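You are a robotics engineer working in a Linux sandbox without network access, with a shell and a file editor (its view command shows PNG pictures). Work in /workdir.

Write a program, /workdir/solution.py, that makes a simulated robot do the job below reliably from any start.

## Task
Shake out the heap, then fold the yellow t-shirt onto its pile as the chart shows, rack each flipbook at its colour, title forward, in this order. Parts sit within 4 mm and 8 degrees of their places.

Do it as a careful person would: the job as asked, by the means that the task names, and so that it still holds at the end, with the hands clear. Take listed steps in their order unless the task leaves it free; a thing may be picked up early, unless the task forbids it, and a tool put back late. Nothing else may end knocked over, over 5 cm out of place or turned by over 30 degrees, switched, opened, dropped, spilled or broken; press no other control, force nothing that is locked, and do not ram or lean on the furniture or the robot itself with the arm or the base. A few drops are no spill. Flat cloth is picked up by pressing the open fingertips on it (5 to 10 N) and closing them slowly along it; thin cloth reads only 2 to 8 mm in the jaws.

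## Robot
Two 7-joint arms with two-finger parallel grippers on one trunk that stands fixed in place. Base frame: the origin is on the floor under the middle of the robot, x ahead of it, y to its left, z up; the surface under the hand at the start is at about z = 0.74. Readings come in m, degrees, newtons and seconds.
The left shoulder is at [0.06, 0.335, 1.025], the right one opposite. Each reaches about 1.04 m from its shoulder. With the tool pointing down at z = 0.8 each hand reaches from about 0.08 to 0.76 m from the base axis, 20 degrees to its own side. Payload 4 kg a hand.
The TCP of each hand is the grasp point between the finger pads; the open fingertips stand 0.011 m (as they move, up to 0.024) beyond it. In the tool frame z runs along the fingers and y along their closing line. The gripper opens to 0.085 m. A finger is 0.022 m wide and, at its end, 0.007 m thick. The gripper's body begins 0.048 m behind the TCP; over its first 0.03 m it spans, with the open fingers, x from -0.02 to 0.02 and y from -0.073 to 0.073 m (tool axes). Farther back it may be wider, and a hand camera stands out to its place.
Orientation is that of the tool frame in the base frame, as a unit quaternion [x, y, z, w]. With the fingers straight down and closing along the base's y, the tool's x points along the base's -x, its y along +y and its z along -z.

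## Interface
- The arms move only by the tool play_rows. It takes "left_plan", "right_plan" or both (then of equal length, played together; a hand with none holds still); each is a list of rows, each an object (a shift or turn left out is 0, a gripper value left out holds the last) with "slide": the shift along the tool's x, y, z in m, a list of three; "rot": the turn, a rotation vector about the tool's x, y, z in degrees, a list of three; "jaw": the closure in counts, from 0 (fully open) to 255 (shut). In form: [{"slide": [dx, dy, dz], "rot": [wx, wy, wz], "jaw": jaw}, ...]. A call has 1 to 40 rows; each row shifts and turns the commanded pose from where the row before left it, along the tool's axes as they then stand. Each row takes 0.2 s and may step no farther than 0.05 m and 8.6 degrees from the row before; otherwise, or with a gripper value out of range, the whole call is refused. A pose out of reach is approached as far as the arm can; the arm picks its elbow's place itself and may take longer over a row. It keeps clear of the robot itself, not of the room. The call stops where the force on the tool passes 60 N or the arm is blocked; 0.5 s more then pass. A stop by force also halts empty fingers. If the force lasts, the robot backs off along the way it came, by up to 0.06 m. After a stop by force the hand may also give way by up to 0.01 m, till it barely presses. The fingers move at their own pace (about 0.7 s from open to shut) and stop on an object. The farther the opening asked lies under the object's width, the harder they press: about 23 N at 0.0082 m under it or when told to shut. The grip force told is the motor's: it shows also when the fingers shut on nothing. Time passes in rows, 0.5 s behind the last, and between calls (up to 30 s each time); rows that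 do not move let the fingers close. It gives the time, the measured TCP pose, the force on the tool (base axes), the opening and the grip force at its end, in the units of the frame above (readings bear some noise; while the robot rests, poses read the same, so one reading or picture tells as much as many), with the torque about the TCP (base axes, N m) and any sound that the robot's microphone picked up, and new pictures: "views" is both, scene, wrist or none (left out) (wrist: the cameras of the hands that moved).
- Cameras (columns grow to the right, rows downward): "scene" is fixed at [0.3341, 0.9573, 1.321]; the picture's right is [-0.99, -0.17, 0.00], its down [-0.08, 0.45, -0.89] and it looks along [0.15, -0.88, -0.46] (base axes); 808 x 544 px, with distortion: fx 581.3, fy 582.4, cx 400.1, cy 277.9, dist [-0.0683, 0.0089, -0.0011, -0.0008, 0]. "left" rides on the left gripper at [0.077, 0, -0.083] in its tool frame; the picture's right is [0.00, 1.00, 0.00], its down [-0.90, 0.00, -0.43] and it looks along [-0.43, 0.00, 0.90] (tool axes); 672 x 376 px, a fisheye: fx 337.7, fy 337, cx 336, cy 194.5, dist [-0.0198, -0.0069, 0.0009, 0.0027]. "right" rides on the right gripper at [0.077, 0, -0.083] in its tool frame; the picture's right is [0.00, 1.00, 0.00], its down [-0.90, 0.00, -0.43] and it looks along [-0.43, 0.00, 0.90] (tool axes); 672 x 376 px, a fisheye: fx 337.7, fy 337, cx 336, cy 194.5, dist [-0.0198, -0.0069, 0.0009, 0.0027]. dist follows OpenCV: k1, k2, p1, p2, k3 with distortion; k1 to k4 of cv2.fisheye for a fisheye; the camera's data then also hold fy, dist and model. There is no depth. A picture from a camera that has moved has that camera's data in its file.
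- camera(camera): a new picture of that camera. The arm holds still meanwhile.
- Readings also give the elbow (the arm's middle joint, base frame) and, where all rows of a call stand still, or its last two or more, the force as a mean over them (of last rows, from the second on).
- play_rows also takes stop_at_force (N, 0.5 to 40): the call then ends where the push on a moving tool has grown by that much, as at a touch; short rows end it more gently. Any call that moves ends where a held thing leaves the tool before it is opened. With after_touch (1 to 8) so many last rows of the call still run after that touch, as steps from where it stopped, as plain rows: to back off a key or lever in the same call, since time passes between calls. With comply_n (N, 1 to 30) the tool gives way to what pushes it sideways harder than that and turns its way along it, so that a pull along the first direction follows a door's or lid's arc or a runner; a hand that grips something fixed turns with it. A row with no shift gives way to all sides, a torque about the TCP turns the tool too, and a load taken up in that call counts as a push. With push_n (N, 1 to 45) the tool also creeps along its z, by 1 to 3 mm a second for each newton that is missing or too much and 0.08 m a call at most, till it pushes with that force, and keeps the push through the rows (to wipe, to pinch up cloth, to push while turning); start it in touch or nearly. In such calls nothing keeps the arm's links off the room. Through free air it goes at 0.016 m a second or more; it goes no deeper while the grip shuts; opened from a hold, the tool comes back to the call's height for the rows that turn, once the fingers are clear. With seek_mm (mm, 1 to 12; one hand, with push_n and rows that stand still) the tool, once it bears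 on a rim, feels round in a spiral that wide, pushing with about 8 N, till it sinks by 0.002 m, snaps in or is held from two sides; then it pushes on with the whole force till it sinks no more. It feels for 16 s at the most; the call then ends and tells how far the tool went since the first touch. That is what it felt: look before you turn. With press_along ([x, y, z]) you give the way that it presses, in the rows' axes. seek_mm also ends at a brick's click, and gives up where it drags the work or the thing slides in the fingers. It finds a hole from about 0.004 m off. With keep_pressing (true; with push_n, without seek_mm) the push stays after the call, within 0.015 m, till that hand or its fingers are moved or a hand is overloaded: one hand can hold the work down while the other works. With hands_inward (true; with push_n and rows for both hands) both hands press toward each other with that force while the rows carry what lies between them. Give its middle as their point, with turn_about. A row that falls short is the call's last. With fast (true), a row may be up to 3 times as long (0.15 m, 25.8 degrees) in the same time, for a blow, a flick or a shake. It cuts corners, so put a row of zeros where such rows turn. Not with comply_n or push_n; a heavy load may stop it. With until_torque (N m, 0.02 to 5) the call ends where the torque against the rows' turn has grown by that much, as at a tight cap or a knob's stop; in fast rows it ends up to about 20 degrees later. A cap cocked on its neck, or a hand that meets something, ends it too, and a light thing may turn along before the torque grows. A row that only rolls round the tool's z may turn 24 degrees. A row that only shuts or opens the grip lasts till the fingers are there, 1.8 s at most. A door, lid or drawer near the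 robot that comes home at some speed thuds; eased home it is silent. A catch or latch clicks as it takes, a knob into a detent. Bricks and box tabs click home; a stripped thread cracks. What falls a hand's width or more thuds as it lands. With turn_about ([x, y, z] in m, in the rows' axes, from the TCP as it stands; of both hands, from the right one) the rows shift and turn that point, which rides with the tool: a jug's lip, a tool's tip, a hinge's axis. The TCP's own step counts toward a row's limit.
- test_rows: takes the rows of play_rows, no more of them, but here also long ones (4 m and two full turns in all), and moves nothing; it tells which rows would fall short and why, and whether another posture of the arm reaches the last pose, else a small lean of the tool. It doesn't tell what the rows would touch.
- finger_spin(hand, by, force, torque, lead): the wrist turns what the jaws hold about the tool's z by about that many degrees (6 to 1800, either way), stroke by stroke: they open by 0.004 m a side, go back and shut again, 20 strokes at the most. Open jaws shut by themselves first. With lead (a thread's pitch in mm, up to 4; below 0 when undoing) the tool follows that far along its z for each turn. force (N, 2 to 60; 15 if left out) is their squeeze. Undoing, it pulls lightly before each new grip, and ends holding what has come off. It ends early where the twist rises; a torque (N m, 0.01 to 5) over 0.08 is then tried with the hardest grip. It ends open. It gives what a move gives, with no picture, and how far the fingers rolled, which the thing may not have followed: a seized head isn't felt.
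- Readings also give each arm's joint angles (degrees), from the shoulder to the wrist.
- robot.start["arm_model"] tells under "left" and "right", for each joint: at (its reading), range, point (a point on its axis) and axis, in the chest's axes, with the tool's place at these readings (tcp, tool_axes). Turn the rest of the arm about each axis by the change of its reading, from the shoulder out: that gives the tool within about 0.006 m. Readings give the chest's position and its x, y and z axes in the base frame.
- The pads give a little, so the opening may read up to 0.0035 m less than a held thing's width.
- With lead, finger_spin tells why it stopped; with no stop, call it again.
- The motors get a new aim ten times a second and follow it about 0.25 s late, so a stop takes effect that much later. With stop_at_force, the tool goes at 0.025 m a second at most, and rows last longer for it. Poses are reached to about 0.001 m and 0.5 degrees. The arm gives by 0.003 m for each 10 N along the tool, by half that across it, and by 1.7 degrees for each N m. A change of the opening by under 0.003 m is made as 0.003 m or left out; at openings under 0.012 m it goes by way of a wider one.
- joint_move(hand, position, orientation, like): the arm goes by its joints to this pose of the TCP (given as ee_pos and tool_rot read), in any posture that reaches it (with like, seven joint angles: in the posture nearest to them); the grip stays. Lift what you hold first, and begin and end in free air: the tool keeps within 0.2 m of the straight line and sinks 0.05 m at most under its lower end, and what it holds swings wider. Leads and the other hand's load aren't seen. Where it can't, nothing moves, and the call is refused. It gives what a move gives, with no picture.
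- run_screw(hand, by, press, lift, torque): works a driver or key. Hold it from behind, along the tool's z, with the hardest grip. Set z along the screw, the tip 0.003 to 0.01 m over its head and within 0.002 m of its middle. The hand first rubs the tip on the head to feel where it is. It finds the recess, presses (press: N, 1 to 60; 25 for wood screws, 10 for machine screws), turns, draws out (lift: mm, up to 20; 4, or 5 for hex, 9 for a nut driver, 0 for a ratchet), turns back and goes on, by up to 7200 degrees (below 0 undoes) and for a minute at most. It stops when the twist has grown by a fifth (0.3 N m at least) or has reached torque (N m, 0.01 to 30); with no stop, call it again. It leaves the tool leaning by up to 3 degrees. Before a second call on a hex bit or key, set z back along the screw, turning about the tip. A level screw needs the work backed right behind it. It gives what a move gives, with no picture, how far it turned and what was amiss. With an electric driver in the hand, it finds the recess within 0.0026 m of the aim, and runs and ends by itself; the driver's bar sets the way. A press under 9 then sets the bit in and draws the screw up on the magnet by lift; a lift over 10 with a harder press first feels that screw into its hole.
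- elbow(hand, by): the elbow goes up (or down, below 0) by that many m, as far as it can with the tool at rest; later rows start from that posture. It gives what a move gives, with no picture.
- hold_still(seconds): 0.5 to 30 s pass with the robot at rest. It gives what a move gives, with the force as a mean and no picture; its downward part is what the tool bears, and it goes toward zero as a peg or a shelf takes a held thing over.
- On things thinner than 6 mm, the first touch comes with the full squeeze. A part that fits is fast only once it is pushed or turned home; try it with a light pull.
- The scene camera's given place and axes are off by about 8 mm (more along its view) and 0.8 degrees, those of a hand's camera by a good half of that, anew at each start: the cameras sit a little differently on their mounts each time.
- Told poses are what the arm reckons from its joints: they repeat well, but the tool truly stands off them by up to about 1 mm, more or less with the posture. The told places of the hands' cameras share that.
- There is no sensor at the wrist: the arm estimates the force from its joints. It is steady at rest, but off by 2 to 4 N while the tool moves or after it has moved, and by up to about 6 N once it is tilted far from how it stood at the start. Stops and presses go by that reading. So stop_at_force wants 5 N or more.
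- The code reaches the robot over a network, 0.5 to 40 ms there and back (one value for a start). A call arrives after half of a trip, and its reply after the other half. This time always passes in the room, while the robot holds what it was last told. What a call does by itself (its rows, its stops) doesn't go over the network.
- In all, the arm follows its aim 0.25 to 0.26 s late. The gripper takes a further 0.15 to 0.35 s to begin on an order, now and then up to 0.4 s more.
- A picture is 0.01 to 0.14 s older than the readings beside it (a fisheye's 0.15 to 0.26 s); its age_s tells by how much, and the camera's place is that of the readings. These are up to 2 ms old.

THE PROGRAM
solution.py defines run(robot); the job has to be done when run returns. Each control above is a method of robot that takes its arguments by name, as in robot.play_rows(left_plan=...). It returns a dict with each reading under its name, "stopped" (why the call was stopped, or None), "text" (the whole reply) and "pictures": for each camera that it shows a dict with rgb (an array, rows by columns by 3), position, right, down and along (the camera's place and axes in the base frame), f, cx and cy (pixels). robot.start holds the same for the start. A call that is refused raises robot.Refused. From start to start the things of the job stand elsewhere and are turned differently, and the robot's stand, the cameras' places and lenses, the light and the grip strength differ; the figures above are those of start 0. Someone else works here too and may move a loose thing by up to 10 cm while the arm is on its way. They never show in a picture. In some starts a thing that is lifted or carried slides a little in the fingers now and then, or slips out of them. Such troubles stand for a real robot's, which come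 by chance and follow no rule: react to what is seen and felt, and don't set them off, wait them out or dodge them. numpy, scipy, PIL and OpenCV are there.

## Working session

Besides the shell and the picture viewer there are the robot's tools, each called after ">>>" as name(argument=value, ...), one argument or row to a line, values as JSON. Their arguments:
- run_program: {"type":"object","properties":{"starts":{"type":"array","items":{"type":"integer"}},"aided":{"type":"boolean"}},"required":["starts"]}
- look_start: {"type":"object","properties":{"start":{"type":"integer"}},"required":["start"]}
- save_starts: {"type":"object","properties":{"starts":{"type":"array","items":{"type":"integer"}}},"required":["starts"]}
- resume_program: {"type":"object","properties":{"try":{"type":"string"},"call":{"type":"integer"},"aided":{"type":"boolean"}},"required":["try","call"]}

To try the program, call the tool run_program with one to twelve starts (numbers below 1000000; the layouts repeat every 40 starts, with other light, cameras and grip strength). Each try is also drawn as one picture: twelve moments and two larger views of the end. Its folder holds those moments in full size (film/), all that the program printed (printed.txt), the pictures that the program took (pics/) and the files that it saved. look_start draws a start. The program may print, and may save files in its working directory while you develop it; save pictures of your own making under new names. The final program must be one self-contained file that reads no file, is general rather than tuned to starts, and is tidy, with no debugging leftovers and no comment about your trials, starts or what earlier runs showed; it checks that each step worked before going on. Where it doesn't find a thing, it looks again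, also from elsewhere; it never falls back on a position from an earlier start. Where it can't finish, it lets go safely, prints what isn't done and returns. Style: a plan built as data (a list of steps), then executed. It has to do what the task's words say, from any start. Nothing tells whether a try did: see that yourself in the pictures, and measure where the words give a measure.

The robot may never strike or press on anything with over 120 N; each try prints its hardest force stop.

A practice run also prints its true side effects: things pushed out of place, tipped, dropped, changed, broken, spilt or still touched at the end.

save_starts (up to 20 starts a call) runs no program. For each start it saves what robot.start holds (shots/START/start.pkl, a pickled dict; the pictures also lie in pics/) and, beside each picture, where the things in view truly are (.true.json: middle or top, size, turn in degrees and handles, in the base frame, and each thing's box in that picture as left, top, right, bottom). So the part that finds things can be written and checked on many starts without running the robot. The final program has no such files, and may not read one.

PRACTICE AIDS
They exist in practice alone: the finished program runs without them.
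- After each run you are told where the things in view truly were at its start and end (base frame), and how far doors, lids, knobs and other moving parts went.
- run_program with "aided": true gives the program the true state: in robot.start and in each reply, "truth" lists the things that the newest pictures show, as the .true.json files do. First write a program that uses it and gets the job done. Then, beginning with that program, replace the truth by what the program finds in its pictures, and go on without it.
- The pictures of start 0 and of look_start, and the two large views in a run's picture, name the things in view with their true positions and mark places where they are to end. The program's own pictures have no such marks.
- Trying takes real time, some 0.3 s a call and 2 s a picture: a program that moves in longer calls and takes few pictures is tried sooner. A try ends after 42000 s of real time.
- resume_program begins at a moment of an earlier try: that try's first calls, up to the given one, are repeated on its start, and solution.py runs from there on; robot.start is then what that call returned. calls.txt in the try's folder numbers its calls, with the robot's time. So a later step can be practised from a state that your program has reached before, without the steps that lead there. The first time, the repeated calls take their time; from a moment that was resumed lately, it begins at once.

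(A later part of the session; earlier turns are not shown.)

```bash
cd /workdir; wc -l src/parts/*.py; cat src/parts/00_head.py src/parts/10_geometry.py src/parts/20_view.py src/parts/30_rig.py
```

```text
   51 src/parts/00_head.py
  142 src/parts/10_geometry.py
  104 src/parts/20_view.py
  105 src/parts/30_rig.py
  151 src/parts/40_findrack.py
  103 src/parts/45_findfallen.py
  143 src/parts/50_findshirt.py
  148 src/parts/60_survey.py
  118 src/parts/62_cloth.py
  135 src/parts/64_spread.py
  191 src/parts/66_fold.py
  136 src/parts/70_books.py
  123 src/parts/75_fallen.py
   59 src/parts/90_plan.py
 1709 total
"""Shake out, fold and stack the t-shirt, then rack the flipbooks by colour."""
import itertools
from collections import Counter, namedtuple
from functools import partial

import cv2
import numpy as np
from scipy import ndimage
from scipy.optimize import least_squares
from scipy.spatial.transform import Rotation

HANDS = ("left", "right")
SIDE = {"left": 1, "right": -1}
OTHER = {"left": "right", "right": "left"}
UP = np.array([0.0, 0.0, 1.0])
TABLE = 0.74

# The robot. Tool axes: z along the fingers, y along their closing line, camera on the +x side.
SHOULDER = {hand: np.array([0.06, 0.335 * SIDE[hand], 1.025]) for hand in HANDS}
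UPPER_ARM, FOREARM, WRIST_TO_TCP = 0.4208, 0.3143, 0.3095
ARM_FOLDED, ARM_SPAN, WRIST_BEND, WRIST_TURN = 0.275, 0.70, 106.0, 165.0
FINGER_TIP = 0.022
CAMERA_PLACE = np.array([0.077, 0.0, -0.083])
CAMERA_AXES = np.array([[0, 1, 0], [-0.9034, 0, -0.4288], [-0.4288, 0, 0.9034]]).T
MOUNT_ERROR = np.repeat([0.003, 0.005], 3)     # the usual shift and turn of a camera from its told place
FINGER_IN_PICTURE = np.array([(35, 380), (75, 295), (130, 280), (185, 228), (238, 228), (240, 310), (205, 380)])
OPEN, SHUT = 0, 255

# The shirt, lying flat and as the chart folds it, and its pile.
SHIRT_LONG, BODY_HALF, COLLAR_HALF, SLEEVE_AT = 0.425, 0.153, 0.05, 0.14
FOLDED_LONG, FOLDED_HALF = 0.22, 0.091
PILE_TOP = TABLE + 0.051
BESIDE_PILE = 0.148     # from the pile's middle to where open fingers clear its board

# The rack, in a frame between the dots of its middle tier: (ahead, left, height) of each colour dot.
BOARD_TOP = TABLE + 0.009
TIER_DEEP, TIER_HIGH = 0.044, 0.02
DOTS = np.array([(TIER_DEEP * (tier - 1), 0.038 * side, BOARD_TOP + 0.009 + TIER_HIGH * tier)
                 for tier in range(3) for side in (1, -1)])
RACK_HALF, TABLE_EDGE = 0.078, -0.26
DOT_RADIUS, DOT_TO_POCKET, POCKET_DEPTH = 0.0062, 0.0208, 0.016
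BOOK_THICK, BOOK_WIDE, BOOK_TALL = BOOK_SIZE = np.array([0.012, 0.056, 0.104])
BOOK_HANGS = BOOK_TALL - 0.012     # from the grip to the foot


class Trouble(Exception):
    """A step did not work out."""


class Missed(Trouble):
    """The fingers came up empty, and the work lies as it did."""
# ---------------------------------------------------------------- geometry

def vec(*values):
    return np.array(values, float)


def unit(v):
    return np.asarray(v, float) / np.linalg.norm(v)


def grid(*steps):
    return np.stack(np.meshgrid(*steps), -1).reshape(-1, len(steps))


def at_height(point, z):
    return vec(point[0], point[1], z)


def turn(axis, degrees):
    i, j = {"x": (1, 2), "y": (2, 0), "z": (0, 1)}[axis]
    matrix, angle = np.eye(3), np.radians(degrees)
    matrix[i, i] = matrix[j, j] = np.cos(angle)
    matrix[j, i], matrix[i, j] = np.sin(angle), -np.sin(angle)
    return matrix


def heading_of(v):
    return float(np.degrees(np.arctan2(v[1], v[0])))


def towards(heading):
    return turn("z", heading)[:, 0]


def wrap(degrees):
    return (degrees + 180.0) % 360.0 - 180.0


class Frame:
    """An upright frame: `ahead` runs along its heading, `left` across it."""

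    def __init__(self, origin, heading=0.0):
        self.origin, self.heading = at_height(origin, 0.0), float(heading)
        self.axes = turn("z", heading)

    def point(self, ahead, left=0.0, z=TABLE):
        return self.origin + np.stack(np.broadcast_arrays(ahead, left, z), -1) @ self.axes.T

    def local(self, points):
        return (np.asarray(points)[..., :2] - self.origin[:2]) @ self.axes[:2, :2]

    def moved(self, ahead, left=0.0, by=0.0):
        return Frame(self.point(ahead, left), self.heading + by)


def facing(heading, lean=0.0, roll=0.0):
    """Fingers down, tilted by `lean` toward `heading` and by `roll` to its left; the camera leads."""
    return turn("z", heading) @ turn("x", roll) @ turn("y", -lean) @ np.diag([1.0, -1.0, -1.0])


def tilted(axes, heading, by):
    """The same tool with its fingers swung further toward `heading`."""
    return turn("z", heading) @ turn("y", -by) @ turn("z", -heading) @ axes


def bearing(hand, point):
    return heading_of(point - SHOULDER[hand])


def stretch(hand, place, axes):
    """How far the wrist is from the shoulder at this tool pose."""
    return np.linalg.norm(place - WRIST_TO_TCP * axes[:, 2] - SHOULDER[hand])


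def tips_at(point, axes, clear=0.0):
    """The tool pose that puts the lowest edge of the fingertips `clear` above a point."""
    return point - FINGER_TIP * axes[:, 2] + (0.011 * abs(axes[2, 0]) + clear) * UP, axes


def lean_for(hand, points, heading, liked=0):
    """The lean toward `heading`, nearest to the liked one, with which the fingertips reach all the points."""
    for lean in sorted(range(-20, 70), key=lambda lean: abs(lean - liked)):
        if all(ARM_FOLDED < stretch(hand, *tips_at(point, facing(heading, lean))) < ARM_SPAN for point in points):
            return lean
    return 70


def sight(hand, place, target, heading=0.0):
    """The tool pose whose camera looks at `target` from `place`, or from as near it as the arm gets."""
    place = np.array(place, float)
    for _ in range(80):
        along = unit(target - place)
        right = unit(np.cross(along, towards(heading)))
        axes = np.array([right, np.cross(along, right), along]).T @ CAMERA_AXES.T
        tcp = place - axes @ CAMERA_PLACE
        span = stretch(hand, tcp, axes)
        if ARM_FOLDED < span < ARM_SPAN:
            break
        place += 0.01 * towards(bearing(hand, place)) * (1 if span <= ARM_FOLDED else -1)
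    return tcp, axes


def elbow_up(hand, place, axes):
    """The joint angles that give a tool pose with the elbow on top."""
    wrist = place - WRIST_TO_TCP * axes[:, 2] - SHOULDER[hand]
    span = np.linalg.norm(wrist)

    def corner(a, b, opposite):
        return np.degrees(np.arccos(np.clip((a * a + b * b - opposite ** 2) / (2 * a * b), -1, 1)))

    swing = heading_of(wrist)
    shoulder = np.degrees(np.arccos(wrist[2] / span)) - corner(UPPER_ARM, span, FOREARM)
    elbow = 180.0 - corner(UPPER_ARM, FOREARM, span)
    wrist_turn = (turn("z", swing) @ turn("y", shoulder + elbow)).T @ axes @ turn("z", 180)
    roll = heading_of(wrist_turn[:, 2])
    roll = roll if abs(roll) < 100 else wrap(roll + 180)
    rest = turn("z", -roll) @ wrist_turn
    pitch, spin = heading_of(rest[[2, 0], 2]), heading_of(rest[1, [1, 0]])
    side = SIDE[hand]
    return [float(angle) for angle in (-side * swing, shoulder, 0, elbow, side * roll, pitch, side * spin)]


def reaches(hand, place, axes):
    if not ARM_FOLDED < stretch(hand, place, axes) < ARM_SPAN:
        return False
    return np.all(np.abs(elbow_up(hand, place, axes)[5:]) < (WRIST_BEND, WRIST_TURN))


def within_reach(hand, point, axes, give=0.0):
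    """The pose with the fingertips at a point, tilted from `axes` no more than the arm needs.

    With `give`, the point may come that much nearer to the shoulder."""
    heading = bearing(hand, point)
    for nearer in np.arange(0.0, give + 0.001, 0.02):
        for by in sorted(range(-40, 86, 2), key=abs):
            pose = tips_at(point - nearer * towards(heading), tilted(axes, heading, by))
            downward = -pose[1][2, 2]
            span = ARM_SPAN + (0.02 if downward < 0.35 else 0.0)
            if downward > 0.05 and ARM_FOLDED < stretch(hand, *pose) < span:
                if abs(elbow_up(hand, *pose)[5]) < WRIST_BEND:
                    return pose
    raise Trouble(f"the {hand} hand cannot reach {np.round(point, 2)}")
# ---------------------------------------------------------------- pictures

def tint_of(colours):
    """How yellow each colour is."""
    red, green, blue = np.moveaxis(colours + 4.0, -1, 0)
    return np.log(np.sqrt(red * green) / blue)


class View:
    """A hand camera's picture. `mount` is that camera's shift and turn from its told place."""

    def __init__(self, picture, mount):
        self.rgb = np.asarray(picture["rgb"])
        self.mount = mount
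        self.told_place = np.array(picture["position"], float)
        self.told_axes = np.array([picture["right"], picture["down"], picture["along"]], float).T
        self.focal = vec(picture["f"], picture["fy"])
        self.middle = vec(picture["cx"], picture["cy"])
        self.lens = np.append(np.asarray(picture["dist"], float)[::-1], 1.0)
        self.free = np.ones(self.rgb.shape[:2], np.uint8)
        mirrored = FINGER_IN_PICTURE * (-1, 1) + (self.rgb.shape[1], 0)
        cv2.fillPoly(self.free, [FINGER_IN_PICTURE, mirrored], 0)
        smooth = cv2.blur(self.rgb, (3, 3))
        self.free[(tint_of(smooth) > 0.7) & (smooth[..., 0] > 110)] = 1

    @property
    def place(self):
        return self.told_place + self.told_axes @ self.mount[:3]

    @property
    def axes(self):
        return self.told_axes @ Rotation.from_rotvec(self.mount[3:]).as_matrix()

    def pixels(self, points):
        seen = (points - self.place) @ self.axes
        radius = np.linalg.norm(seen[..., :2], axis=-1, keepdims=True) + 1e-9
        angle = np.arctan2(radius, seen[..., 2:])
        bent = angle * np.polyval(self.lens, np.minimum(angle, 1.4) ** 2)
        return self.middle + self.focal * seen[..., :2] * bent / radius

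    def rays(self, pixels):
        flat = (np.asarray(pixels, float) - self.middle) / self.focal
        bent = np.linalg.norm(flat, axis=-1, keepdims=True) + 1e-9
        angle = bent
        for _ in range(4):
            angle = bent / np.polyval(self.lens, angle ** 2)
        return np.concatenate([flat / bent * np.sin(angle), np.cos(angle)], -1) @ self.axes.T

    def hide(self, frame, ahead, left, top):
        """Leave out the part of the picture that a box on the table takes up."""
        steps = np.linspace(-1, 1, 5)
        box = frame.point(ahead * steps[:, None, None], left * steps[None, :, None], vec(TABLE, top))
        corners = np.clip(self.pixels(box).reshape(-1, 2), -2000, 2000).astype(np.int32)
        cv2.fillConvexPoly(self.free, cv2.convexHull(corners), 0)

    def sample(self, points):
        """The colours at a grid of points, and which of them are in the picture, clear of the fingers."""
        where = self.pixels(points).astype(np.float32)
        colours = cv2.remap(self.rgb.astype(np.float32), where, None, cv2.INTER_LINEAR)
        return colours, cv2.remap(self.free, where, None, cv2.INTER_NEAREST) > 0


class Patch:
    """A level grid of points about a frame's origin: rows run ahead, columns to the left."""

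    def __init__(self, frame, ahead, left, z, pitch):
        self.frame, self.z, self.pitch = frame, z, pitch
        self.ahead = pitch * np.arange(-round(ahead / pitch), round(ahead / pitch) + 1)
        self.left = pitch * np.arange(-round(left / pitch), round(left / pitch) + 1)
        self.points = frame.point(self.ahead[:, None], self.left[None, :], z)

    def point(self, row, column):
        return self.frame.point(self.ahead[0] + self.pitch * row, self.left[0] + self.pitch * column, self.z)


def calibrate_by_features(views):
    """Fit the views' common mount so that the rays to features which two of them show meet."""
    mount, sift, matcher = views[0].mount, cv2.SIFT_create(contrastThreshold=0.015), cv2.BFMatcher()
    features = [sift.detectAndCompute(cv2.cvtColor(view.rgb, cv2.COLOR_RGB2GRAY), view.free) for view in views]
    pairs = []
    for i, j in itertools.combinations(range(len(views)), 2):
        (spots_i, marks_i), (spots_j, marks_j) = features[i], features[j]
        if min(len(spots_i), len(spots_j)) < 2:
            continue
        good = [a for a, b in matcher.knnMatch(marks_i, marks_j, k=2) if a.distance < 0.75 * b.distance]
        if good:
            pairs.append((views[i], np.array([spots_i[m.queryIdx].pt for m in good]),
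                          views[j], np.array([spots_j[m.trainIdx].pt for m in good])))

    def misses(scaled):
        mount[:] = scaled * MOUNT_ERROR
        found = [scaled]
        for a, pixels_a, b, pixels_b in pairs:
            base = unit(b.place - a.place)
            normal_a, normal_b = np.cross(base, a.rays(pixels_a)), np.cross(base, b.rays(pixels_b))
            spread = np.sqrt(np.sum(normal_a ** 2 + normal_b ** 2, 1))
            found.append(a.focal[0] * np.cross(normal_a, normal_b) @ base / spread)
        return np.concatenate(found)

    scaled = np.zeros(6)
    for tolerance in (3.0, 1.0, 0.5):
        scaled = least_squares(misses, scaled, loss="cauchy", f_scale=tolerance).x
    sound = np.sum(np.abs(misses(scaled)[6:]) < 1.0) >= 40 and np.abs(scaled).max() < 5.0
    mount[:] = scaled * MOUNT_ERROR * sound
# ---------------------------------------------------------------- arms

def jaw_for(opening):
    return int(np.clip(230 - 2640 * opening, OPEN, SHUT))


class Rig:
    """The robot's controls in terms of base-frame poses: a pose is (place, axes)."""

    def __init__(self, robot):
        self.robot = robot
        self.state = dict(robot.start)
        self.mounts = {hand: np.zeros(6) for hand in HANDS}
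        self.aims = {}

    def call(self, control, **arguments):
        try:
            reply = getattr(self.robot, control)(**arguments)
        except self.robot.Refused as refusal:
            raise Trouble(f"{control} was refused: {refusal}") from refusal
        self.state.update(reply)
        return reply

    def pose(self, hand):
        return vec(*self.state[hand + "_ee_pos"]), Rotation.from_quat(self.state[hand + "_tool_rot"]).as_matrix()

    def opening(self, hand):
        return self.state[hand + "_opening"]

    def force(self, hand):
        return vec(*self.state[hand + "_ft_force"])

    def commanded(self, hand):
        """Where rows start from: an arm that presses on something stands short of its aim."""
        if hand in self.aims and np.linalg.norm(self.force(hand)) > 3.5:
            return self.aims[hand]
        return self.pose(hand)

    def follow(self, ways, step=0.045, twist=8.0, slack=0.016, **options):
        """Lead the hands together through their ways, lists of (place, axes) or (place, axes, jaw).

        Returns why a touch stopped them, if `stop_at_force` is given and one did."""
        here = {hand: self.commanded(hand) for hand in ways}
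        plans = {hand: [] for hand in ways}
        for goals in zip(*ways.values()):
            legs = {hand: (goal[0] - here[hand][0], Rotation.from_matrix(here[hand][1].T @ goal[1]).as_rotvec())
                    for hand, goal in zip(ways, goals)}
            count = max(1, *(int(np.ceil(max(np.linalg.norm(shift) / step, np.degrees(np.linalg.norm(spin)) / twist)))
                             for shift, spin in legs.values()))
            for hand, goal in zip(ways, goals):
                shift, spin = legs[hand]
                for k in range(count):
                    axes = here[hand][1] @ Rotation.from_rotvec(spin * k / count).as_matrix()
                    row = {"slide": (axes.T @ shift / count).tolist(), "rot": np.degrees(spin / count).tolist()}
                    plans[hand].append({**row, "jaw": int(goal[2])} if len(goal) > 2 else row)
                here[hand] = goal[:2]
        stopped = None
        for first in range(0, len(next(iter(plans.values()))), 40):
            rows = {hand + "_plan": plan[first:first + 40] for hand, plan in plans.items()}
            stopped = self.call("play_rows", **rows, **options).get("stopped")
            if stopped:
                break
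        missed = [hand for hand in ways if np.linalg.norm(self.pose(hand)[0] - here[hand][0]) > slack]
        if not (stopped or missed):
            self.aims.update(here)
            return None
        for hand in ways:
            self.aims.pop(hand, None)
        if stopped and "stop_at_force" in options and "left the tool" not in stopped:
            return stopped
        raise Trouble(stopped or f"the {missed[0]} hand fell short of its place")

    def move(self, goals, **options):
        return self.follow({hand: [goal] for hand, goal in goals.items()}, **options)

    def dash(self, ways):
        self.follow(ways, step=0.14, twist=20.0, slack=0.025, fast=True)

    def shifted(self, hand, shift):
        place, axes = self.pose(hand)
        return place + shift, axes

    def tips(self, hand):
        place, axes = self.pose(hand)
        return place + FINGER_TIP * axes[:, 2]

    def travel(self, hand, place, axes):
        """Go through free air by the joints, which also sets the elbow back on top."""
        self.aims.pop(hand, None)
        try:
            self.call("joint_move", hand=hand, position=place.tolist(), like=elbow_up(hand, place, axes),
                      orientation=Rotation.from_matrix(axes).as_quat().tolist())
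        except Trouble:
            self.move({hand: (place, axes)})
        if np.linalg.norm(self.pose(hand)[0] - place) > 0.012:
            raise Trouble(f"the {hand} hand did not get to its place")

    def jaws(self, closures):
        self.call("play_rows", **{hand + "_plan": [{"jaw": int(jaw)}] for hand, jaw in closures.items()})

    def look(self, hand):
        return View(self.call("camera", camera=hand)["pictures"][hand], self.mounts[hand])

    def settle(self):
        self.call("hold_still", seconds=0.5)
```

```bash
cd /workdir; cat src/parts/40_findrack.py src/parts/45_findfallen.py
```

```text
# ---------------------------------------------------------------- finding the rack and the books

def shades(colours):
    """Colours as brightness (at half weight) and two opponent tints, all logarithmic."""
    red, green, blue = np.moveaxis(np.log(np.asarray(colours, np.float32) + 16.0), -1, 0)
    return np.stack([(red + green + blue) / 6.0, red - green, (red + green) / 2.0 - blue], -1)


def disc(radius):
    span = np.arange(-int(radius) - 1, int(radius) + 2)
    return np.clip(radius + 0.5 - np.hypot(span[:, None], span[None, :]), 0, 1).astype(np.float32)


def dot_contrast(view, patch):
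    """How much a dot-sized disc at each point differs from the plain wood to both sides of it."""
    colours, seen = view.sample(patch.points)
    kernel = disc(DOT_RADIUS / patch.pitch)
    mean = cv2.filter2D(shades(colours), -1, kernel / kernel.sum())
    gap = round(2.6 * DOT_RADIUS / patch.pitch)
    before, after = np.roll(mean, gap, 1), np.roll(mean, -gap, 1)
    contrast = np.linalg.norm(mean - (before + after) / 2, axis=-1) - np.linalg.norm(before - after, axis=-1)
    wooden = np.minimum(before[..., 2], after[..., 2]) > 0.05
    return np.maximum(contrast, 0.0) * (seen & wooden)


def spot_rack(view):
    """The rack's frame, roughly, from its pattern of six dots; None if the view does not show it."""
    best, pitch = (0.0, None), 0.002
    for heading in range(-30, 31, 5):
        frame = Frame(view.place, heading)
        patches = [Patch(frame, 0.36, 0.6, z, pitch) for z in DOTS[::2, 2]]
        maps = [ndimage.maximum_filter(dot_contrast(view, patch), 3) for patch in patches]
        scores = np.sort([np.roll(maps[i // 2], -np.round(dot[:2] / pitch).astype(int), (0, 1))
                          for i, dot in enumerate(DOTS)], 0)
        score = scores[:3].mean(0) * (scores[0] > 0.02)
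        if score.max() > best[0]:
            cell = np.unravel_index(score.argmax(), score.shape)
            best = (score.max(), Frame(patches[0].point(*cell), heading))
    return best[1] if best[0] > 0.15 else None


def measure_dots(view, rack):
    """The places, by their numbers, and the colours (None where one is hidden) of the rack's dots."""
    places, colours = {}, [None] * len(DOTS)
    for i, dot in enumerate(DOTS):
        patch = Patch(rack.moved(*dot[:2]), 0.014, 0.032, dot[2], 0.0004)
        near = np.hypot(patch.ahead[:, None], patch.left[None, :]) < 0.009
        contrast = dot_contrast(view, patch) * near
        if contrast.max() < 0.12:
            continue
        row, column = np.unravel_index(contrast.argmax(), contrast.shape)
        patch = Patch(Frame(patch.point(row, column), rack.heading), 0.0085, 0.012, dot[2], 0.0004)
        sample = view.sample(patch.points)[0]
        radius = np.hypot(patch.ahead[:, None], patch.left[None, :])
        colour, wood = np.median(sample[radius < 0.003], 0), np.median(sample[:, [0, -1]], (0, 1))
        inside = (sample - wood) @ (colour - wood) > 0.5 * np.sum((colour - wood) ** 2)
        inside = ndimage.binary_opening(inside & (radius < 0.0085), disc(10) > 0.5)
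        if 0.7 < inside.sum() * patch.pitch ** 2 / (np.pi * DOT_RADIUS ** 2) < 1.3:
            places[i], colours[i] = patch.point(*ndimage.center_of_mass(inside)), colour
    return places, colours


def calibrate_by_dots(views, rack):
    """Fit the views' common mount so that they all show the rack in one place, and return that place."""
    mount = views[0].mount
    seen = [(view, DOTS[i], view.pixels(place)) for view in views for i, place in measure_dots(view, rack)[0].items()]

    def misses(scaled):
        mount[:] = scaled[:6] * MOUNT_ERROR
        frame = rack.moved(*scaled[6:] * (0.01, 0.01, 3.0))
        return np.concatenate([scaled, *(2 * (view.pixels(frame.point(*dot)) - pixel) for view, dot, pixel in seen)])

    scaled = least_squares(misses, np.zeros(9), loss="soft_l1").x
    print("dots", len(seen), np.sqrt(np.mean(misses(scaled)[9:] ** 2)) / 2, mount)
    mount[:] = scaled[:6] * MOUNT_ERROR
    return rack.moved(*scaled[6:] * (0.01, 0.01, 3.0))


def measure_rack(view, rack):
    """The rack's exact frame and its dots' colours, or None."""
    places, colours = measure_dots(view, rack)
    if len(places) < 4:
        return None
    model, found = DOTS[list(places)], np.array(list(places.values()))[:, :2]

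    def misses(pose):
        return (Frame(pose, pose[2]).point(*model.T)[:, :2] - found).ravel()

    fit = least_squares(misses, [*rack.origin[:2], rack.heading], loss="cauchy", f_scale=0.0007,
                        x_scale=[0.001, 0.001, 1.0])
    return (Frame(fit.x, fit.x[2]), colours) if np.median(np.abs(fit.fun)) < 0.0015 else None


def book_face_score(view, patch, colour):
    """How well an even, sharply bounded face of a book's colour and cross-section fits at each point."""
    sample, seen = view.sample(patch.points)
    shade = shades(sample)
    thick, wide = round(BOOK_THICK / patch.pitch / 2), round(BOOK_WIDE / patch.pitch / 2)
    rim = round(0.002 / patch.pitch)
    inner = (2 * (wide - rim) + 1, 2 * (thick - rim) + 1)
    mean = cv2.blur(shade, inner)
    unevenness = np.sum(cv2.blur(shade ** 2, inner) - mean ** 2, -1)
    edges = []
    for axis, half, strip in ((0, thick, (inner[0], rim | 1)), (1, wide, (rim | 1, inner[1]))):
        band = cv2.blur(shade, strip)
        step = np.linalg.norm(np.roll(band, rim, axis) - np.roll(band, -rim, axis), axis=-1)
        edges += [np.log(np.roll(step, side * half, axis) + 0.02) for side in (1, -1)]
    mismatch = np.sum((mean - shades(colour)) ** 2, -1) / 0.45 ** 2
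    visible = cv2.blur(seen.astype(np.float32), inner) > 0.5
    return np.exp(np.mean(edges, 0) - mismatch) / (1.0 + unevenness / 0.08 ** 2) * visible


def find_book(view, around, reach, colour, top):
    """The frame of the top face, at height `top`, of the upright book of this colour; or None."""
    found = around
    for span, pitch, turns in ((reach, 0.001, range(-12, 13, 4)), ((0.002, 0.002), 0.0004, np.arange(-3, 3.1, 0.75))):
        fits = []
        for by in turns:
            patch = Patch(found.moved(0, 0, by), span[0] + 0.012, span[1] + 0.034, top, pitch)
            within = (np.abs(patch.ahead[:, None]) <= span[0]) & (np.abs(patch.left[None, :]) <= span[1])
            score = book_face_score(view, patch, colour) * within
            cell = np.unravel_index(score.argmax(), score.shape)
            fits.append((score[cell], Frame(patch.point(*cell), patch.frame.heading)))
        best, found = max(fits, key=lambda fit: fit[0])
    return found if best > 0.13 else None


def held_book(view, place, axes):
    """The middle of a held book's foot, in the tool's frame, and how far the book is swung toward the camera."""
    half = BOOK_WIDE / 2 - 0.0002
    sides = [[(up, side * half) for up in np.linspace(0.003, 0.05, 16)] for side in (1, -1)]
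    ups, acrosses = np.moveaxis(sides + [[(0.0, y) for y in np.linspace(-0.025, 0.025, 16)]], -1, 0)
    outward = 0.0006 * np.array([(0, 1, 0), (0, -1, 0), (1, 0, 0)])[:, None, :]

    def scores(swing, length, aside):
        sin, cos, down = np.sin(np.radians(swing)), np.cos(np.radians(swing)), length - ups
        rim = np.stack([down * sin + BOOK_THICK / 2 * cos, aside + acrosses, down * cos - BOOK_THICK / 2 * sin], -1)
        outer, inner, within = (shades(view.sample((place + (rim + by * outward) @ axes.T).reshape(-1, 48, 3))[0])
                                for by in (1, -1, -4))
        steps = np.linalg.norm(outer - inner, axis=-1).reshape(rim.shape[:-1]).mean(-1)
        unlikely = np.log(1.0 + within.var(1).sum(-1) / 0.2 ** 2) + ((length.ravel() - BOOK_HANGS) / 0.025) ** 2
        return np.log(steps + 0.02).mean(-1) - unlikely

    best = vec(-10.0, BOOK_HANGS, 0.0)
    for pitches, counts in (((0.5, 0.002, 0.001), (60, 7, 2)), ((0.15, 0.0005, 0.0002), (8, 8, 4))):
        tried = best + grid(*(pitch * np.arange(-count, count + 1) for pitch, count in zip(pitches, counts)))
        score = scores(*tried.T[..., None, None])
        best = tried[score.argmax()]
    swing, length, aside = best
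    print("held", best, score.max())
    return turn("y", swing) @ vec(0.0, aside, length), swing
# ---------------------------------------------------------------- finding a book that has fallen

# How a book comes to rest: the means and the spreads of its middle's height, its heading, pitch and roll.
LIKELY_POSES = np.array([((0.07, 0, 0, 0), (0.015, 12, 20, 8)), ((0.06, 0, 30, 0), (0.02, 12, 30, 8)),
                         ((0.015, 0, 90, 0), (0.01, 180, 8, 8)), ((0.015, 0, -90, 0), (0.01, 180, 8, 8)),
                         ((0.038, 0, 0, 100), (0.006, 15, 8, 10)), ((0.038, 0, 0, -100), (0.006, 15, 8, 10)),
                         ((0.045, 0, 0, 0), (0.02, 180, 180, 180))])


def rack_height(rack, points):
    """The height of the rack's tiers, or else of the table, under each point."""
    ahead, left = np.moveaxis(rack.local(points), -1, 0)
    tier = np.floor((ahead - DOTS[0, 0] + 0.012) / TIER_DEEP)
    inside = (tier >= 0) & (tier < 3) & (np.abs(left) < RACK_HALF)
    return np.where(inside, DOTS[0, 2] + POCKET_DEPTH + TIER_HIGH * tier, TABLE)


def inside_books(books, points):
    """Which points lie in one of these upright books, each given as its frame and the height of its top."""
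    inside = np.zeros(points.shape[:-1], bool)
    for book, top in books:
        inside |= np.all(np.abs(book.local(points)) < BOOK_SIZE[:2] / 2 + 0.001, -1) & (points[..., 2] < top)
    return inside


def book_skin(pitch):
    """Spots on a book (x to its back, y to its left, z to its top): places, area vectors, and which are white."""
    steps = [np.linspace(-length / 2, length / 2, 2 * round(length / pitch) + 1)[1::2] for length in BOOK_SIZE]
    places, areas = [], []
    for axis, side in itertools.product(range(3), (1, -1)):
        face = grid(*steps[:axis], side * BOOK_SIZE[axis] / 2, *steps[axis + 1:])
        places.append(face)
        areas += [side * np.eye(3)[axis] * BOOK_SIZE.prod() / BOOK_SIZE[axis] / len(face)] * len(face)
    places, areas = np.concatenate(places), np.array(areas)
    label = (areas[:, 0] < 0) & (np.abs(places[:, 1]) < 0.0235) & (np.abs(places[:, 2] - 0.0115) < 0.036)
    pages = (areas[:, 0] == 0) & (places[:, 2] < 0.04)
    return places, areas, label | pages


def book_evidence(job, slot, view, patch):
    """How much each point of a patch speaks for a coloured and for a white part of a pocket's book."""
    sample, seen = view.sample(patch.points)
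    dots = shades(job.colours)
    black = dots[dots[:, 0].argmin()]
    shade, wanted = shades(sample) - black, dots[slot] - black
    if wanted.any():
        tint = (shade[..., 1] + 1j * shade[..., 2]) / (wanted[1] + 1j * wanted[2])
        off = np.maximum(np.abs(np.angle(tint)) / 0.42, 1.12 / np.maximum(np.abs(tint), 0.1))
    else:
        off = np.maximum(np.linalg.norm(shade[..., 1:], axis=-1) / 0.35, np.exp(4 * (shade[..., 0] - 0.04)))
        seen &= job.rack.local(patch.points)[..., 0] > TABLE_EDGE
    own = 1 / (1 + off ** 8)
    white = np.exp(-np.sum((shade[..., 1:] - (0.0, 0.05)) ** 2, -1) / 0.12 ** 2) * np.clip(8 * shade[..., 0] - 1, 0, 1)
    evidence = np.stack([1.25 * own - 0.2, 0.6 * white - 0.6 * own - 0.15], -1) * seen[..., None] - 0.05
    return evidence.astype(np.float32)


def fit_book(job, slot, others, views, around, reach):
    """The score, middle and axes of the book's pose near a point that explains the views best."""
    patch = Patch(Frame(around), 1.4 * reach + 0.17, 1.4 * reach + 0.17, TABLE, 0.001)
    maps = [book_evidence(job, slot, view, patch).swapaxes(0, 1) for view in views]
    random = np.random.default_rng(0)

    def evidence(points, eye, picture, blur):
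        flat = eye[:2] + (points[..., :2] - eye[:2]) * ((eye[2] - TABLE) / (eye[2] - points[..., 2:]))
        cells = ((flat - patch.points[0, 0, :2]) / patch.pitch).astype(np.float32)
        return cv2.remap(cv2.blur(picture, (blur, blur)), cells, None, cv2.INTER_LINEAR)

    def scores(middles, turns, spread):
        places, areas, white = book_skin(0.0025 + 0.006 * spread)
        matrices = turns.as_matrix()
        points = middles[:, None] + places @ matrices.transpose(0, 2, 1)
        sunk = np.maximum(TABLE - points[..., 2].min(1), 0.0)
        afloat = np.maximum((points[:, ::5, 2] - rack_height(job.rack, points[:, ::5])).min(1) - 0.025, 0.0)
        clash = inside_books(others, np.stack([middles, middles + 0.04 * matrices[..., 2]])).any(0)
        total = 0.0001 * matrices[:, 2, 2] - 0.05 * (sunk + afloat) - 0.002 * clash
        for view, picture in zip(views, maps):
            sights = np.einsum("nij,ni->nj", matrices, view.place - middles)
            shown = np.maximum(sights @ areas.T, 0.0) / np.linalg.norm(sights, axis=1, keepdims=True)
            found = evidence(points, view.place, picture, 2 * round(5 * spread) + 1)
            total += np.sum(shown * np.where(white, found[..., 1], found[..., 0]), 1) / len(views)
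        return total

    spots = at_height(around, TABLE) + random.uniform((-reach, -reach, 0.005), (reach, reach, 0.11), (1000, 200, 3))
    votes = sum(evidence(spots, view.place, picture.clip(0), 55)[..., 0].clip(0) ** 0.5
                for view, picture in zip(views, maps))
    middles = spots.reshape(-1, 3)[random.choice(np.argsort(-votes.ravel())[:int(300 / reach ** 2)], 21000)]
    middles += random.normal(0, 0.01, middles.shape)
    guesses = random.normal(*np.moveaxis(random.choice(LIKELY_POSES, len(middles)), 1, 0))
    middles[:, 2] = TABLE + guesses[:, 0]
    turns = Rotation.from_euler("ZYX", guesses[:, 1:] + (job.rack.heading, 0, 0), degrees=True)
    flips = Rotation.from_rotvec(np.pi * np.vstack([np.eye(3), np.zeros((21, 3))]))
    kept = np.argsort(-scores(middles, turns, 1.0))[:200]
    for spread in np.geomspace(1.0, 0.05, 28):
        parents, child = np.repeat(kept, len(flips)), np.tile(np.arange(len(flips)), len(kept))
        jolt = spread * random.normal(size=(len(child), 6)) * (child > 3)[:, None]
        middles = middles[parents] + 0.005 * jolt[:, :3]
        turns = turns[parents] * flips[child] * Rotation.from_rotvec(0.15 * jolt[:, 3:])
        score = scores(middles, turns, spread).reshape(len(kept), -1)
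        kept = np.arange(len(kept)) * len(flips) + score.argmax(1)
        kept = kept[np.argsort(-score.max(1))[:max(6, int(0.86 * len(kept)))]]
    print("fit", score.max(), middles[kept[0]], turns[kept[0]].as_euler("ZYX", degrees=True))
    return score.max(), middles[kept[0]], turns[kept[0]].as_matrix()
```

```bash
cd /workdir; cat src/parts/70_books.py src/parts/75_fallen.py src/parts/90_plan.py
```

```text
# ---------------------------------------------------------------- racking the books

BOOK_LEAN = 8           # degrees; lets the camera see the back of a book that was leaning

# The tool's pose on a book, the way to draw the book out, the size between the fingers, and the book's own pose.
Grip = namedtuple("Grip", "place axes out size middle book_axes")


def pocket_of(job, slot):
    """The frame of a pocket and the height of its floor."""
    ahead, left, dot_z = DOTS[slot]
    return job.rack.moved(ahead + DOT_TO_POCKET, left), dot_z - 0.001


def look_at_rack(job):
    """Bring up to date where the rack is and which of its pockets hold their books."""
    for _ in range(2):
        view = look_down(job, "left", job.rack.moved(0.02), 0.37)
        measured = measure_rack(view, job.rack)
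        rough = None if measured else spot_rack(view)
        job.rack = measured[0] if measured else rough or job.rack
        if not rough:
            break
    pockets = [pocket_of(job, slot) for slot in range(len(DOTS))]
    job.filled = [find_book(view, pocket, (0.012, 0.007), colour, floor + BOOK_TALL) is not None
                  for (pocket, floor), colour in zip(pockets, job.colours)]


def find_standing_book(job, slot):
    for ahead, left in ((-0.15, 0.0), (-0.1, 0.0), (-0.15, -0.12), (-0.15, 0.12)):
        view = look_down(job, "left", job.rack.moved(ahead, left), 0.37)
        book = find_book(view, job.rack.moved(-0.16, left), (0.09, 0.09), job.colours[slot], BOARD_TOP + BOOK_TALL)
        if book:
            return book
    raise Trouble("the book is not in its holder")


def over_pocket(job, slot):
    """Where the tool is with a book that hangs over its pocket, clear of the other books."""
    floors = [pocket_of(job, other)[1] for other, filled in enumerate(job.filled) if filled]
    return pocket_of(job, slot)[0].point(0, 0, max([BOARD_TOP + 0.005] + floors) + BOOK_TALL + 0.015 + BOOK_HANGS)


def upright_grip(job, slot, book, foot):
    """The grip on the width of a book that stands at height `foot`."""
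    place = book.point(0, 0, foot + BOOK_HANGS)
    tips = [point - FINGER_TIP * UP for point in (place, over_pocket(job, slot))]
    leans = [lean_for("left", tips, heading, BOOK_LEAN) for heading in (book.heading, job.rack.heading)]
    axes = facing(book.heading, max(leans, key=lambda lean: abs(lean - BOOK_LEAN)))
    return Grip(place, axes, UP, BOOK_WIDE, book.point(0, 0, foot + BOOK_TALL / 2), book.axes)


def has_book(job, size):
    return abs(job.rig.opening("left") - size) < 0.006


def take_book(job, grip):
    """Come down on a book, square to the fingers' closing line, and grip it."""
    rig, (place, axes) = job.rig, grip[:2]
    near = place + 0.04 * unit(UP - axes[2, 1] * axes[:, 1])
    rig.travel("left", at_height(near, max(place[2] + 0.1, TABLE + 0.23)), axes)
    rig.follow({"left": [(near, axes, jaw_for(grip.size + 0.013))] * 2})
    if rig.move({"left": (place, axes)}, stop_at_force=10) and np.linalg.norm(rig.pose("left")[0] - place) > 0.005:
        raise Trouble("the fingers met something beside the book")
    rig.jaws({"left": SHUT})
    if not has_book(job, grip.size):
        raise Trouble("the book is not in the fingers")


def let_book_go(job, size=BOOK_WIDE):
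    job.rig.jaws({"left": jaw_for(size + 0.008)})
    job.rig.follow({"left": [job.rig.shifted("left", 0.07 * UP), (*job.rig.shifted("left", 0.08 * UP), OPEN)]})


def seat_book(job, pocket, floor, pivot):
    """See how the book hangs from `pivot`, in the tool's frame, and lower it upright into a pocket.

    Where it meets the rim, it is tried again a little to each side."""
    rig = job.rig
    for ahead, left in ((0, 0), (0, 1.7), (0, -1.7), (2.5, 0), (-2.5, 0), (0, 3.5), (0, -3.5)):
        rig.settle()
        place, axes = rig.pose("left")
        foot, swing = held_book(rig.look("left"), place + axes @ pivot, axes)
        axes = facing(pocket.heading, -swing)
        seat = pocket.point(ahead / 1000, left / 1000, floor) - axes @ (pivot + foot)
        hover = seat + (POCKET_DEPTH + 0.007) * UP
        above = at_height(seat, max(rig.pose("left")[0][2], hover[2]))
        rig.follow({"left": [(above, axes), (hover, axes), (hover, axes)]}, step=0.03)
        for force in (10, 14):
            rig.move({"left": (seat - 0.003 * UP, axes)}, stop_at_force=force)
            height = rig.pose("left")[0][2] - seat[2]
            print("short", ahead, left, height)
            if not 0.004 < height < POCKET_DEPTH - 0.004:
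                break
        if height < 0.01:
            return
        rig.move({"left": rig.shifted("left", (POCKET_DEPTH + 0.015 - height) * UP)})
    raise Trouble("the book would not go into its pocket")


def carry_book(job, slot, grip):
    """Take a book by its width and put it into its pocket or, failing that, back."""
    rig, (place, axes) = job.rig, grip[:2]
    (pocket, floor), over = pocket_of(job, slot), over_pocket(job, slot)
    pivot = axes.T @ (grip.middle + (BOOK_HANGS - BOOK_TALL / 2) * grip.book_axes[:, 2] - place)
    drawn, upright = place + 0.025 * grip.out, pocket.axes @ grip.book_axes.T @ axes
    lifted = at_height(drawn, max(over[2], place[2] + 0.12))
    way = [(drawn, axes), (lifted, axes), (over - upright @ pivot, upright)]
    take_book(job, grip)
    try:
        rig.follow({"left": way}, step=0.03)
        seat_book(job, pocket, floor, pivot)
    except Trouble:
        if has_book(job, BOOK_WIDE) and rig.state["left_gripper_force"] > 10:
            rig.follow({"left": way[::-1]}, step=0.03)
            rig.move({"left": (place, axes)}, stop_at_force=12)
            let_book_go(job)
        raise
    let_book_go(job)


def rack_book(job, slot):
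    look_at_rack(job)
    if slot in job.astray:
        rack_fallen_book(job, slot)
    elif not job.filled[slot]:
        job.astray.add(slot)
        carry_book(job, slot, upright_grip(job, slot, find_standing_book(job, slot), BOARD_TOP))
    job.astray.discard(slot)


def check_rack(job):
    look_at_rack(job)
    if not all(job.filled):
        job.astray.update(slot for slot, filled in enumerate(job.filled) if not filled)
        raise Trouble(f"{job.filled.count(False)} of the pockets lack their books")
# ---------------------------------------------------------------- racking a book that has fallen

OVER_BOOKS = TABLE + 0.27


def locate_book(job, slot, others):
    """A book's middle and axes, as seen from all round the rack and then from all round the book."""
    middle, views = job.rack.point(-0.05), []
    for reach, scale in ((0.25, 1.3), (0.06, 1.0)):
        stations = SEARCH_STATIONS * (scale, scale, scale, 1)
        views += views_round(job, "left", at_height(middle, TABLE + 0.05), stations)
        score, middle, axes = fit_book(job, slot, others, views, middle, reach)
    if score < 0.00005:
        raise Trouble("the book is not to be seen")
    return middle, axes


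def other_books(job, slot):
    """The frames and top heights of the other books that stand in pockets and holders."""
    view, books = look_down(job, "left", job.rack.moved(-0.15), 0.37), []
    for other in set(range(len(DOTS))) - {slot}:
        book, foot = pocket_of(job, other)
        if not job.filled[other]:
            book = find_book(view, job.rack.moved(-0.16), (0.09, 0.09), job.colours[other], BOARD_TOP + BOOK_TALL)
            foot = BOARD_TOP
        if book:
            books.append((book, foot + BOOK_TALL))
    return books


def hand_spots(opening):
    """Points all over the fingers, the gripper's body and its camera, in the tool's frame."""
    inner = opening / 2
    boxes = (((-0.011, 0.011), (inner, inner + 0.008), (-0.02, 0.019)),
             ((-0.018, 0.018), (inner, inner + 0.03), (-0.048, -0.02)),
             ((-0.02, 0.02), (0, 0.073), (-0.078, -0.048)),
             ((-0.045, 0.045), (0, 0.05), (-0.3, -0.078)),
             ((0.045, 0.098), (0, 0.063), (-0.11, -0.07)))
    half = np.concatenate([grid(*(np.linspace(low, high, 2 + int((high - low) / 0.012)) for low, high in box))
                           for box in boxes])
    return np.concatenate([half, half * (1, -1, 1)])


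def is_free(job, books, spots, place, axes):
    """Whether the left hand can come down to a pose, clear of the table, the rack and these books."""
    if not (reaches("left", place, axes) and reaches("left", at_height(place, OVER_BOOKS), axes)):
        return False
    points = place + spots @ axes.T
    return np.all(points[:, 2] > rack_height(job.rack, points) + 0.001) and not inside_books(books, points).any()


def free_grips(job, books, middle, book_axes):
    """The free grips near a book's top, best first, each with whether it can go straight to the pocket."""
    back, left, up = book_axes.T
    out, options = unit(UP + 3 * max(up[2] - 0.5, 0.0) * up), []
    pad = grid(np.linspace(-0.01, 0.01, 8), 0.0, np.linspace(-0.018, 0.018, 13))
    for size, closing, across in ((BOOK_WIDE, left, back), (BOOK_THICK, back, left)):
        spots = hand_spots(size + 0.013)
        for lean, side in itertools.product(range(-88, 89, 8), (1, -1)):
            fingers = np.sin(np.radians(lean)) * across - np.cos(np.radians(lean)) * up
            axes = np.array([np.cross(side * closing, fingers), side * closing, fingers]).T
            steep = np.degrees(np.arccos(np.clip(-fingers[2], -1, 1)))
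            if steep > 52:
                continue
            for shift in grid((0, 0.004, -0.004, 0.007, -0.007), (0, 0.015, 0.03), np.arange(0, 0.025, 0.003)):
                place = middle + (BOOK_HANGS - BOOK_TALL / 2 - shift[1]) * up - axes @ (shift * (1, 0, 1))
                overlap = np.all(np.abs((place + pad @ axes.T - middle) @ book_axes) < BOOK_SIZE / 2, 1).mean()
                direct = size == BOOK_WIDE and side < 0 and -8 <= lean <= 32 and not shift[1]
                cost = 1.6 * abs(lean - BOOK_LEAN) + steep + 150 * abs(closing[2]) + np.abs(shift) @ (2000, 1000, 1000)
                if overlap > 0.13:
                    grip = Grip(place, axes, out, size, middle, book_axes)
                    options.append((cost - 100 * direct - 50 * overlap, spots, direct, grip))
    for _, spots, direct, grip in sorted(options, key=lambda option: option[0]):
        if is_free(job, books, spots, *grip[:2]):
            yield grip, direct


def place_to_stand(job, books, grip):
    """Where on the free table a book in this grip can be stood up: its frame and the tool's pose; or None."""
    spots = hand_spots(grip.size + 0.013)
    offset, axes = grip.book_axes.T @ (grip.place - grip.middle), grip.book_axes.T @ grip.axes
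    for by, ahead in itertools.product(sorted(range(-120, 121, 15), key=abs), (0.0, -0.1, 0.1, -0.18, 0.2)):
        stand = job.rack.moved(ahead, -0.24, by)
        pose = stand.point(0, 0, TABLE + BOOK_TALL / 2) + stand.axes @ offset, stand.axes @ axes
        from_above = stand.point(0, 0, TABLE + BOOK_HANGS), facing(stand.heading, 15)
        if is_free(job, books, spots, *pose) and is_free(job, books, spots, *from_above):
            return stand, pose
    return None


def stand_book(job, slot, grip, stand, pose):
    """Take a book up, stand it on the table and return its frame as it is seen there."""
    rig, (place, axes) = job.rig, pose
    drawn = grip.place + 0.025 * grip.out
    take_book(job, grip)
    rig.follow({"left": [(drawn, grip.axes), (at_height(drawn, OVER_BOOKS), grip.axes)]}, step=0.03)
    rig.travel("left", at_height(place, OVER_BOOKS), axes)
    rig.follow({"left": [(place + 0.015 * UP, axes)] * 2})
    rig.move({"left": (place - 0.01 * UP, axes)}, stop_at_force=7)
    let_book_go(job, grip.size)
    view = look_down(job, "left", Frame(stand.origin), 0.37)
    book = find_book(view, stand, (0.02, 0.02), job.colours[slot], TABLE + BOOK_TALL)
    if book is None:
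        raise Trouble("the book does not stand where it was put")
    return book


def rack_fallen_book(job, slot):
    """Find a book in whatever pose and rack it, standing it on the table first where the grip calls for that."""
    books, over = other_books(job, slot), over_pocket(job, slot)
    middle, book_axes = locate_book(job, slot, books)
    pocket, floor = pocket_of(job, slot)
    if np.linalg.norm(middle - pocket.point(0, 0, floor + BOOK_TALL / 2)) < 0.006 and job.filled[slot]:
        return
    for grip, direct in free_grips(job, books, middle, book_axes):
        if direct and reaches("left", over, pocket.axes @ book_axes.T @ grip.axes):
            print("direct", grip)
            return carry_book(job, slot, grip)
        standing = place_to_stand(job, books, grip)
        if standing:
            print("stand", grip, standing[0].origin, standing[0].heading, standing[1])
            return carry_book(job, slot, upright_grip(job, slot, stand_book(job, slot, grip, *standing), TABLE))
    raise Trouble("the fingers cannot get at the book where it lies")
# ---------------------------------------------------------------- the plan

def clear_hands(job):
    for hand in HANDS:
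        park(job, hand)


# A step is tried up to `tries` times, each time from the step named `again_from`.
Step = namedtuple("Step", "name action needs tries again_from", defaults=(None,))

FIND_RACK, FIND_PILE = "find the rack", "find the pile"
SPREAD = "shake the shirt out and spread it face down"
LEFT_IN, RIGHT_IN, HEM_UP = "fold the left side in", "fold the right side in", "fold the hem up"
STACK = "turn the shirt over onto its pile"
BOOKS = [f"rack the book of pocket {slot + 1}" for slot in range(len(DOTS))]

PLAN = [
    Step(FIND_RACK, survey_rack, None, 2),
    Step(FIND_PILE, survey_pile, FIND_RACK, 2),
    Step(SPREAD, spread_shirt, FIND_PILE, 4),
    Step(LEFT_IN, partial(fold_side, side=1), SPREAD, 3, SPREAD),
    Step(RIGHT_IN, partial(fold_side, side=-1), LEFT_IN, 3, SPREAD),
    Step(HEM_UP, fold_hem, RIGHT_IN, 3, SPREAD),
    Step(STACK, stack_shirt, HEM_UP, 3, SPREAD),
    Step("pat the middle flat", partial(pat_shirt, jaw=170, above=0.016), STACK, 1),
    Step("pat the sides flat", partial(pat_shirt, jaw=OPEN, above=0.014), STACK, 1),
    Step("pat the whole flat", partial(pat_shirt, jaw=90, above=0.011), STACK, 1),
    Step("check that the shirt lies square on its pile", check_stack, STACK, 1),
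    *(Step(name, partial(rack_book, slot=slot), FIND_RACK, 5) for slot, name in enumerate(BOOKS)),
    Step("check the rack", check_rack, FIND_RACK, 2, BOOKS[0]),
    Step("take the hands clear", clear_hands, FIND_PILE, 2),
]


def execute(job, plan):
    """Run the steps in order; returns the names of those that are not done."""
    names = [step.name for step in plan]
    done, failures, index = {None}, Counter(), 0
    while index < len(plan):
        step = plan[index]
        index += 1
        done.discard(step.name)
        if step.needs not in done or failures[step.name] >= step.tries:
            continue
        try:
            step.action(job)
            done.add(step.name)
        except (Trouble, ValueError, IndexError) as trouble:
            print(f"Trouble at '{step.name}': {trouble}")
            let_go(job)
            failures[step.name] += 1
            if failures[step.name] < step.tries:
                index = names.index(step.name if isinstance(trouble, Missed) else step.again_from or step.name)
    return [name for name in names if name not in done]


def run(robot):
    undone = execute(Job(robot), PLAN)
    print("Not done: " + "; ".join(undone) if undone else "All steps are done.")
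```

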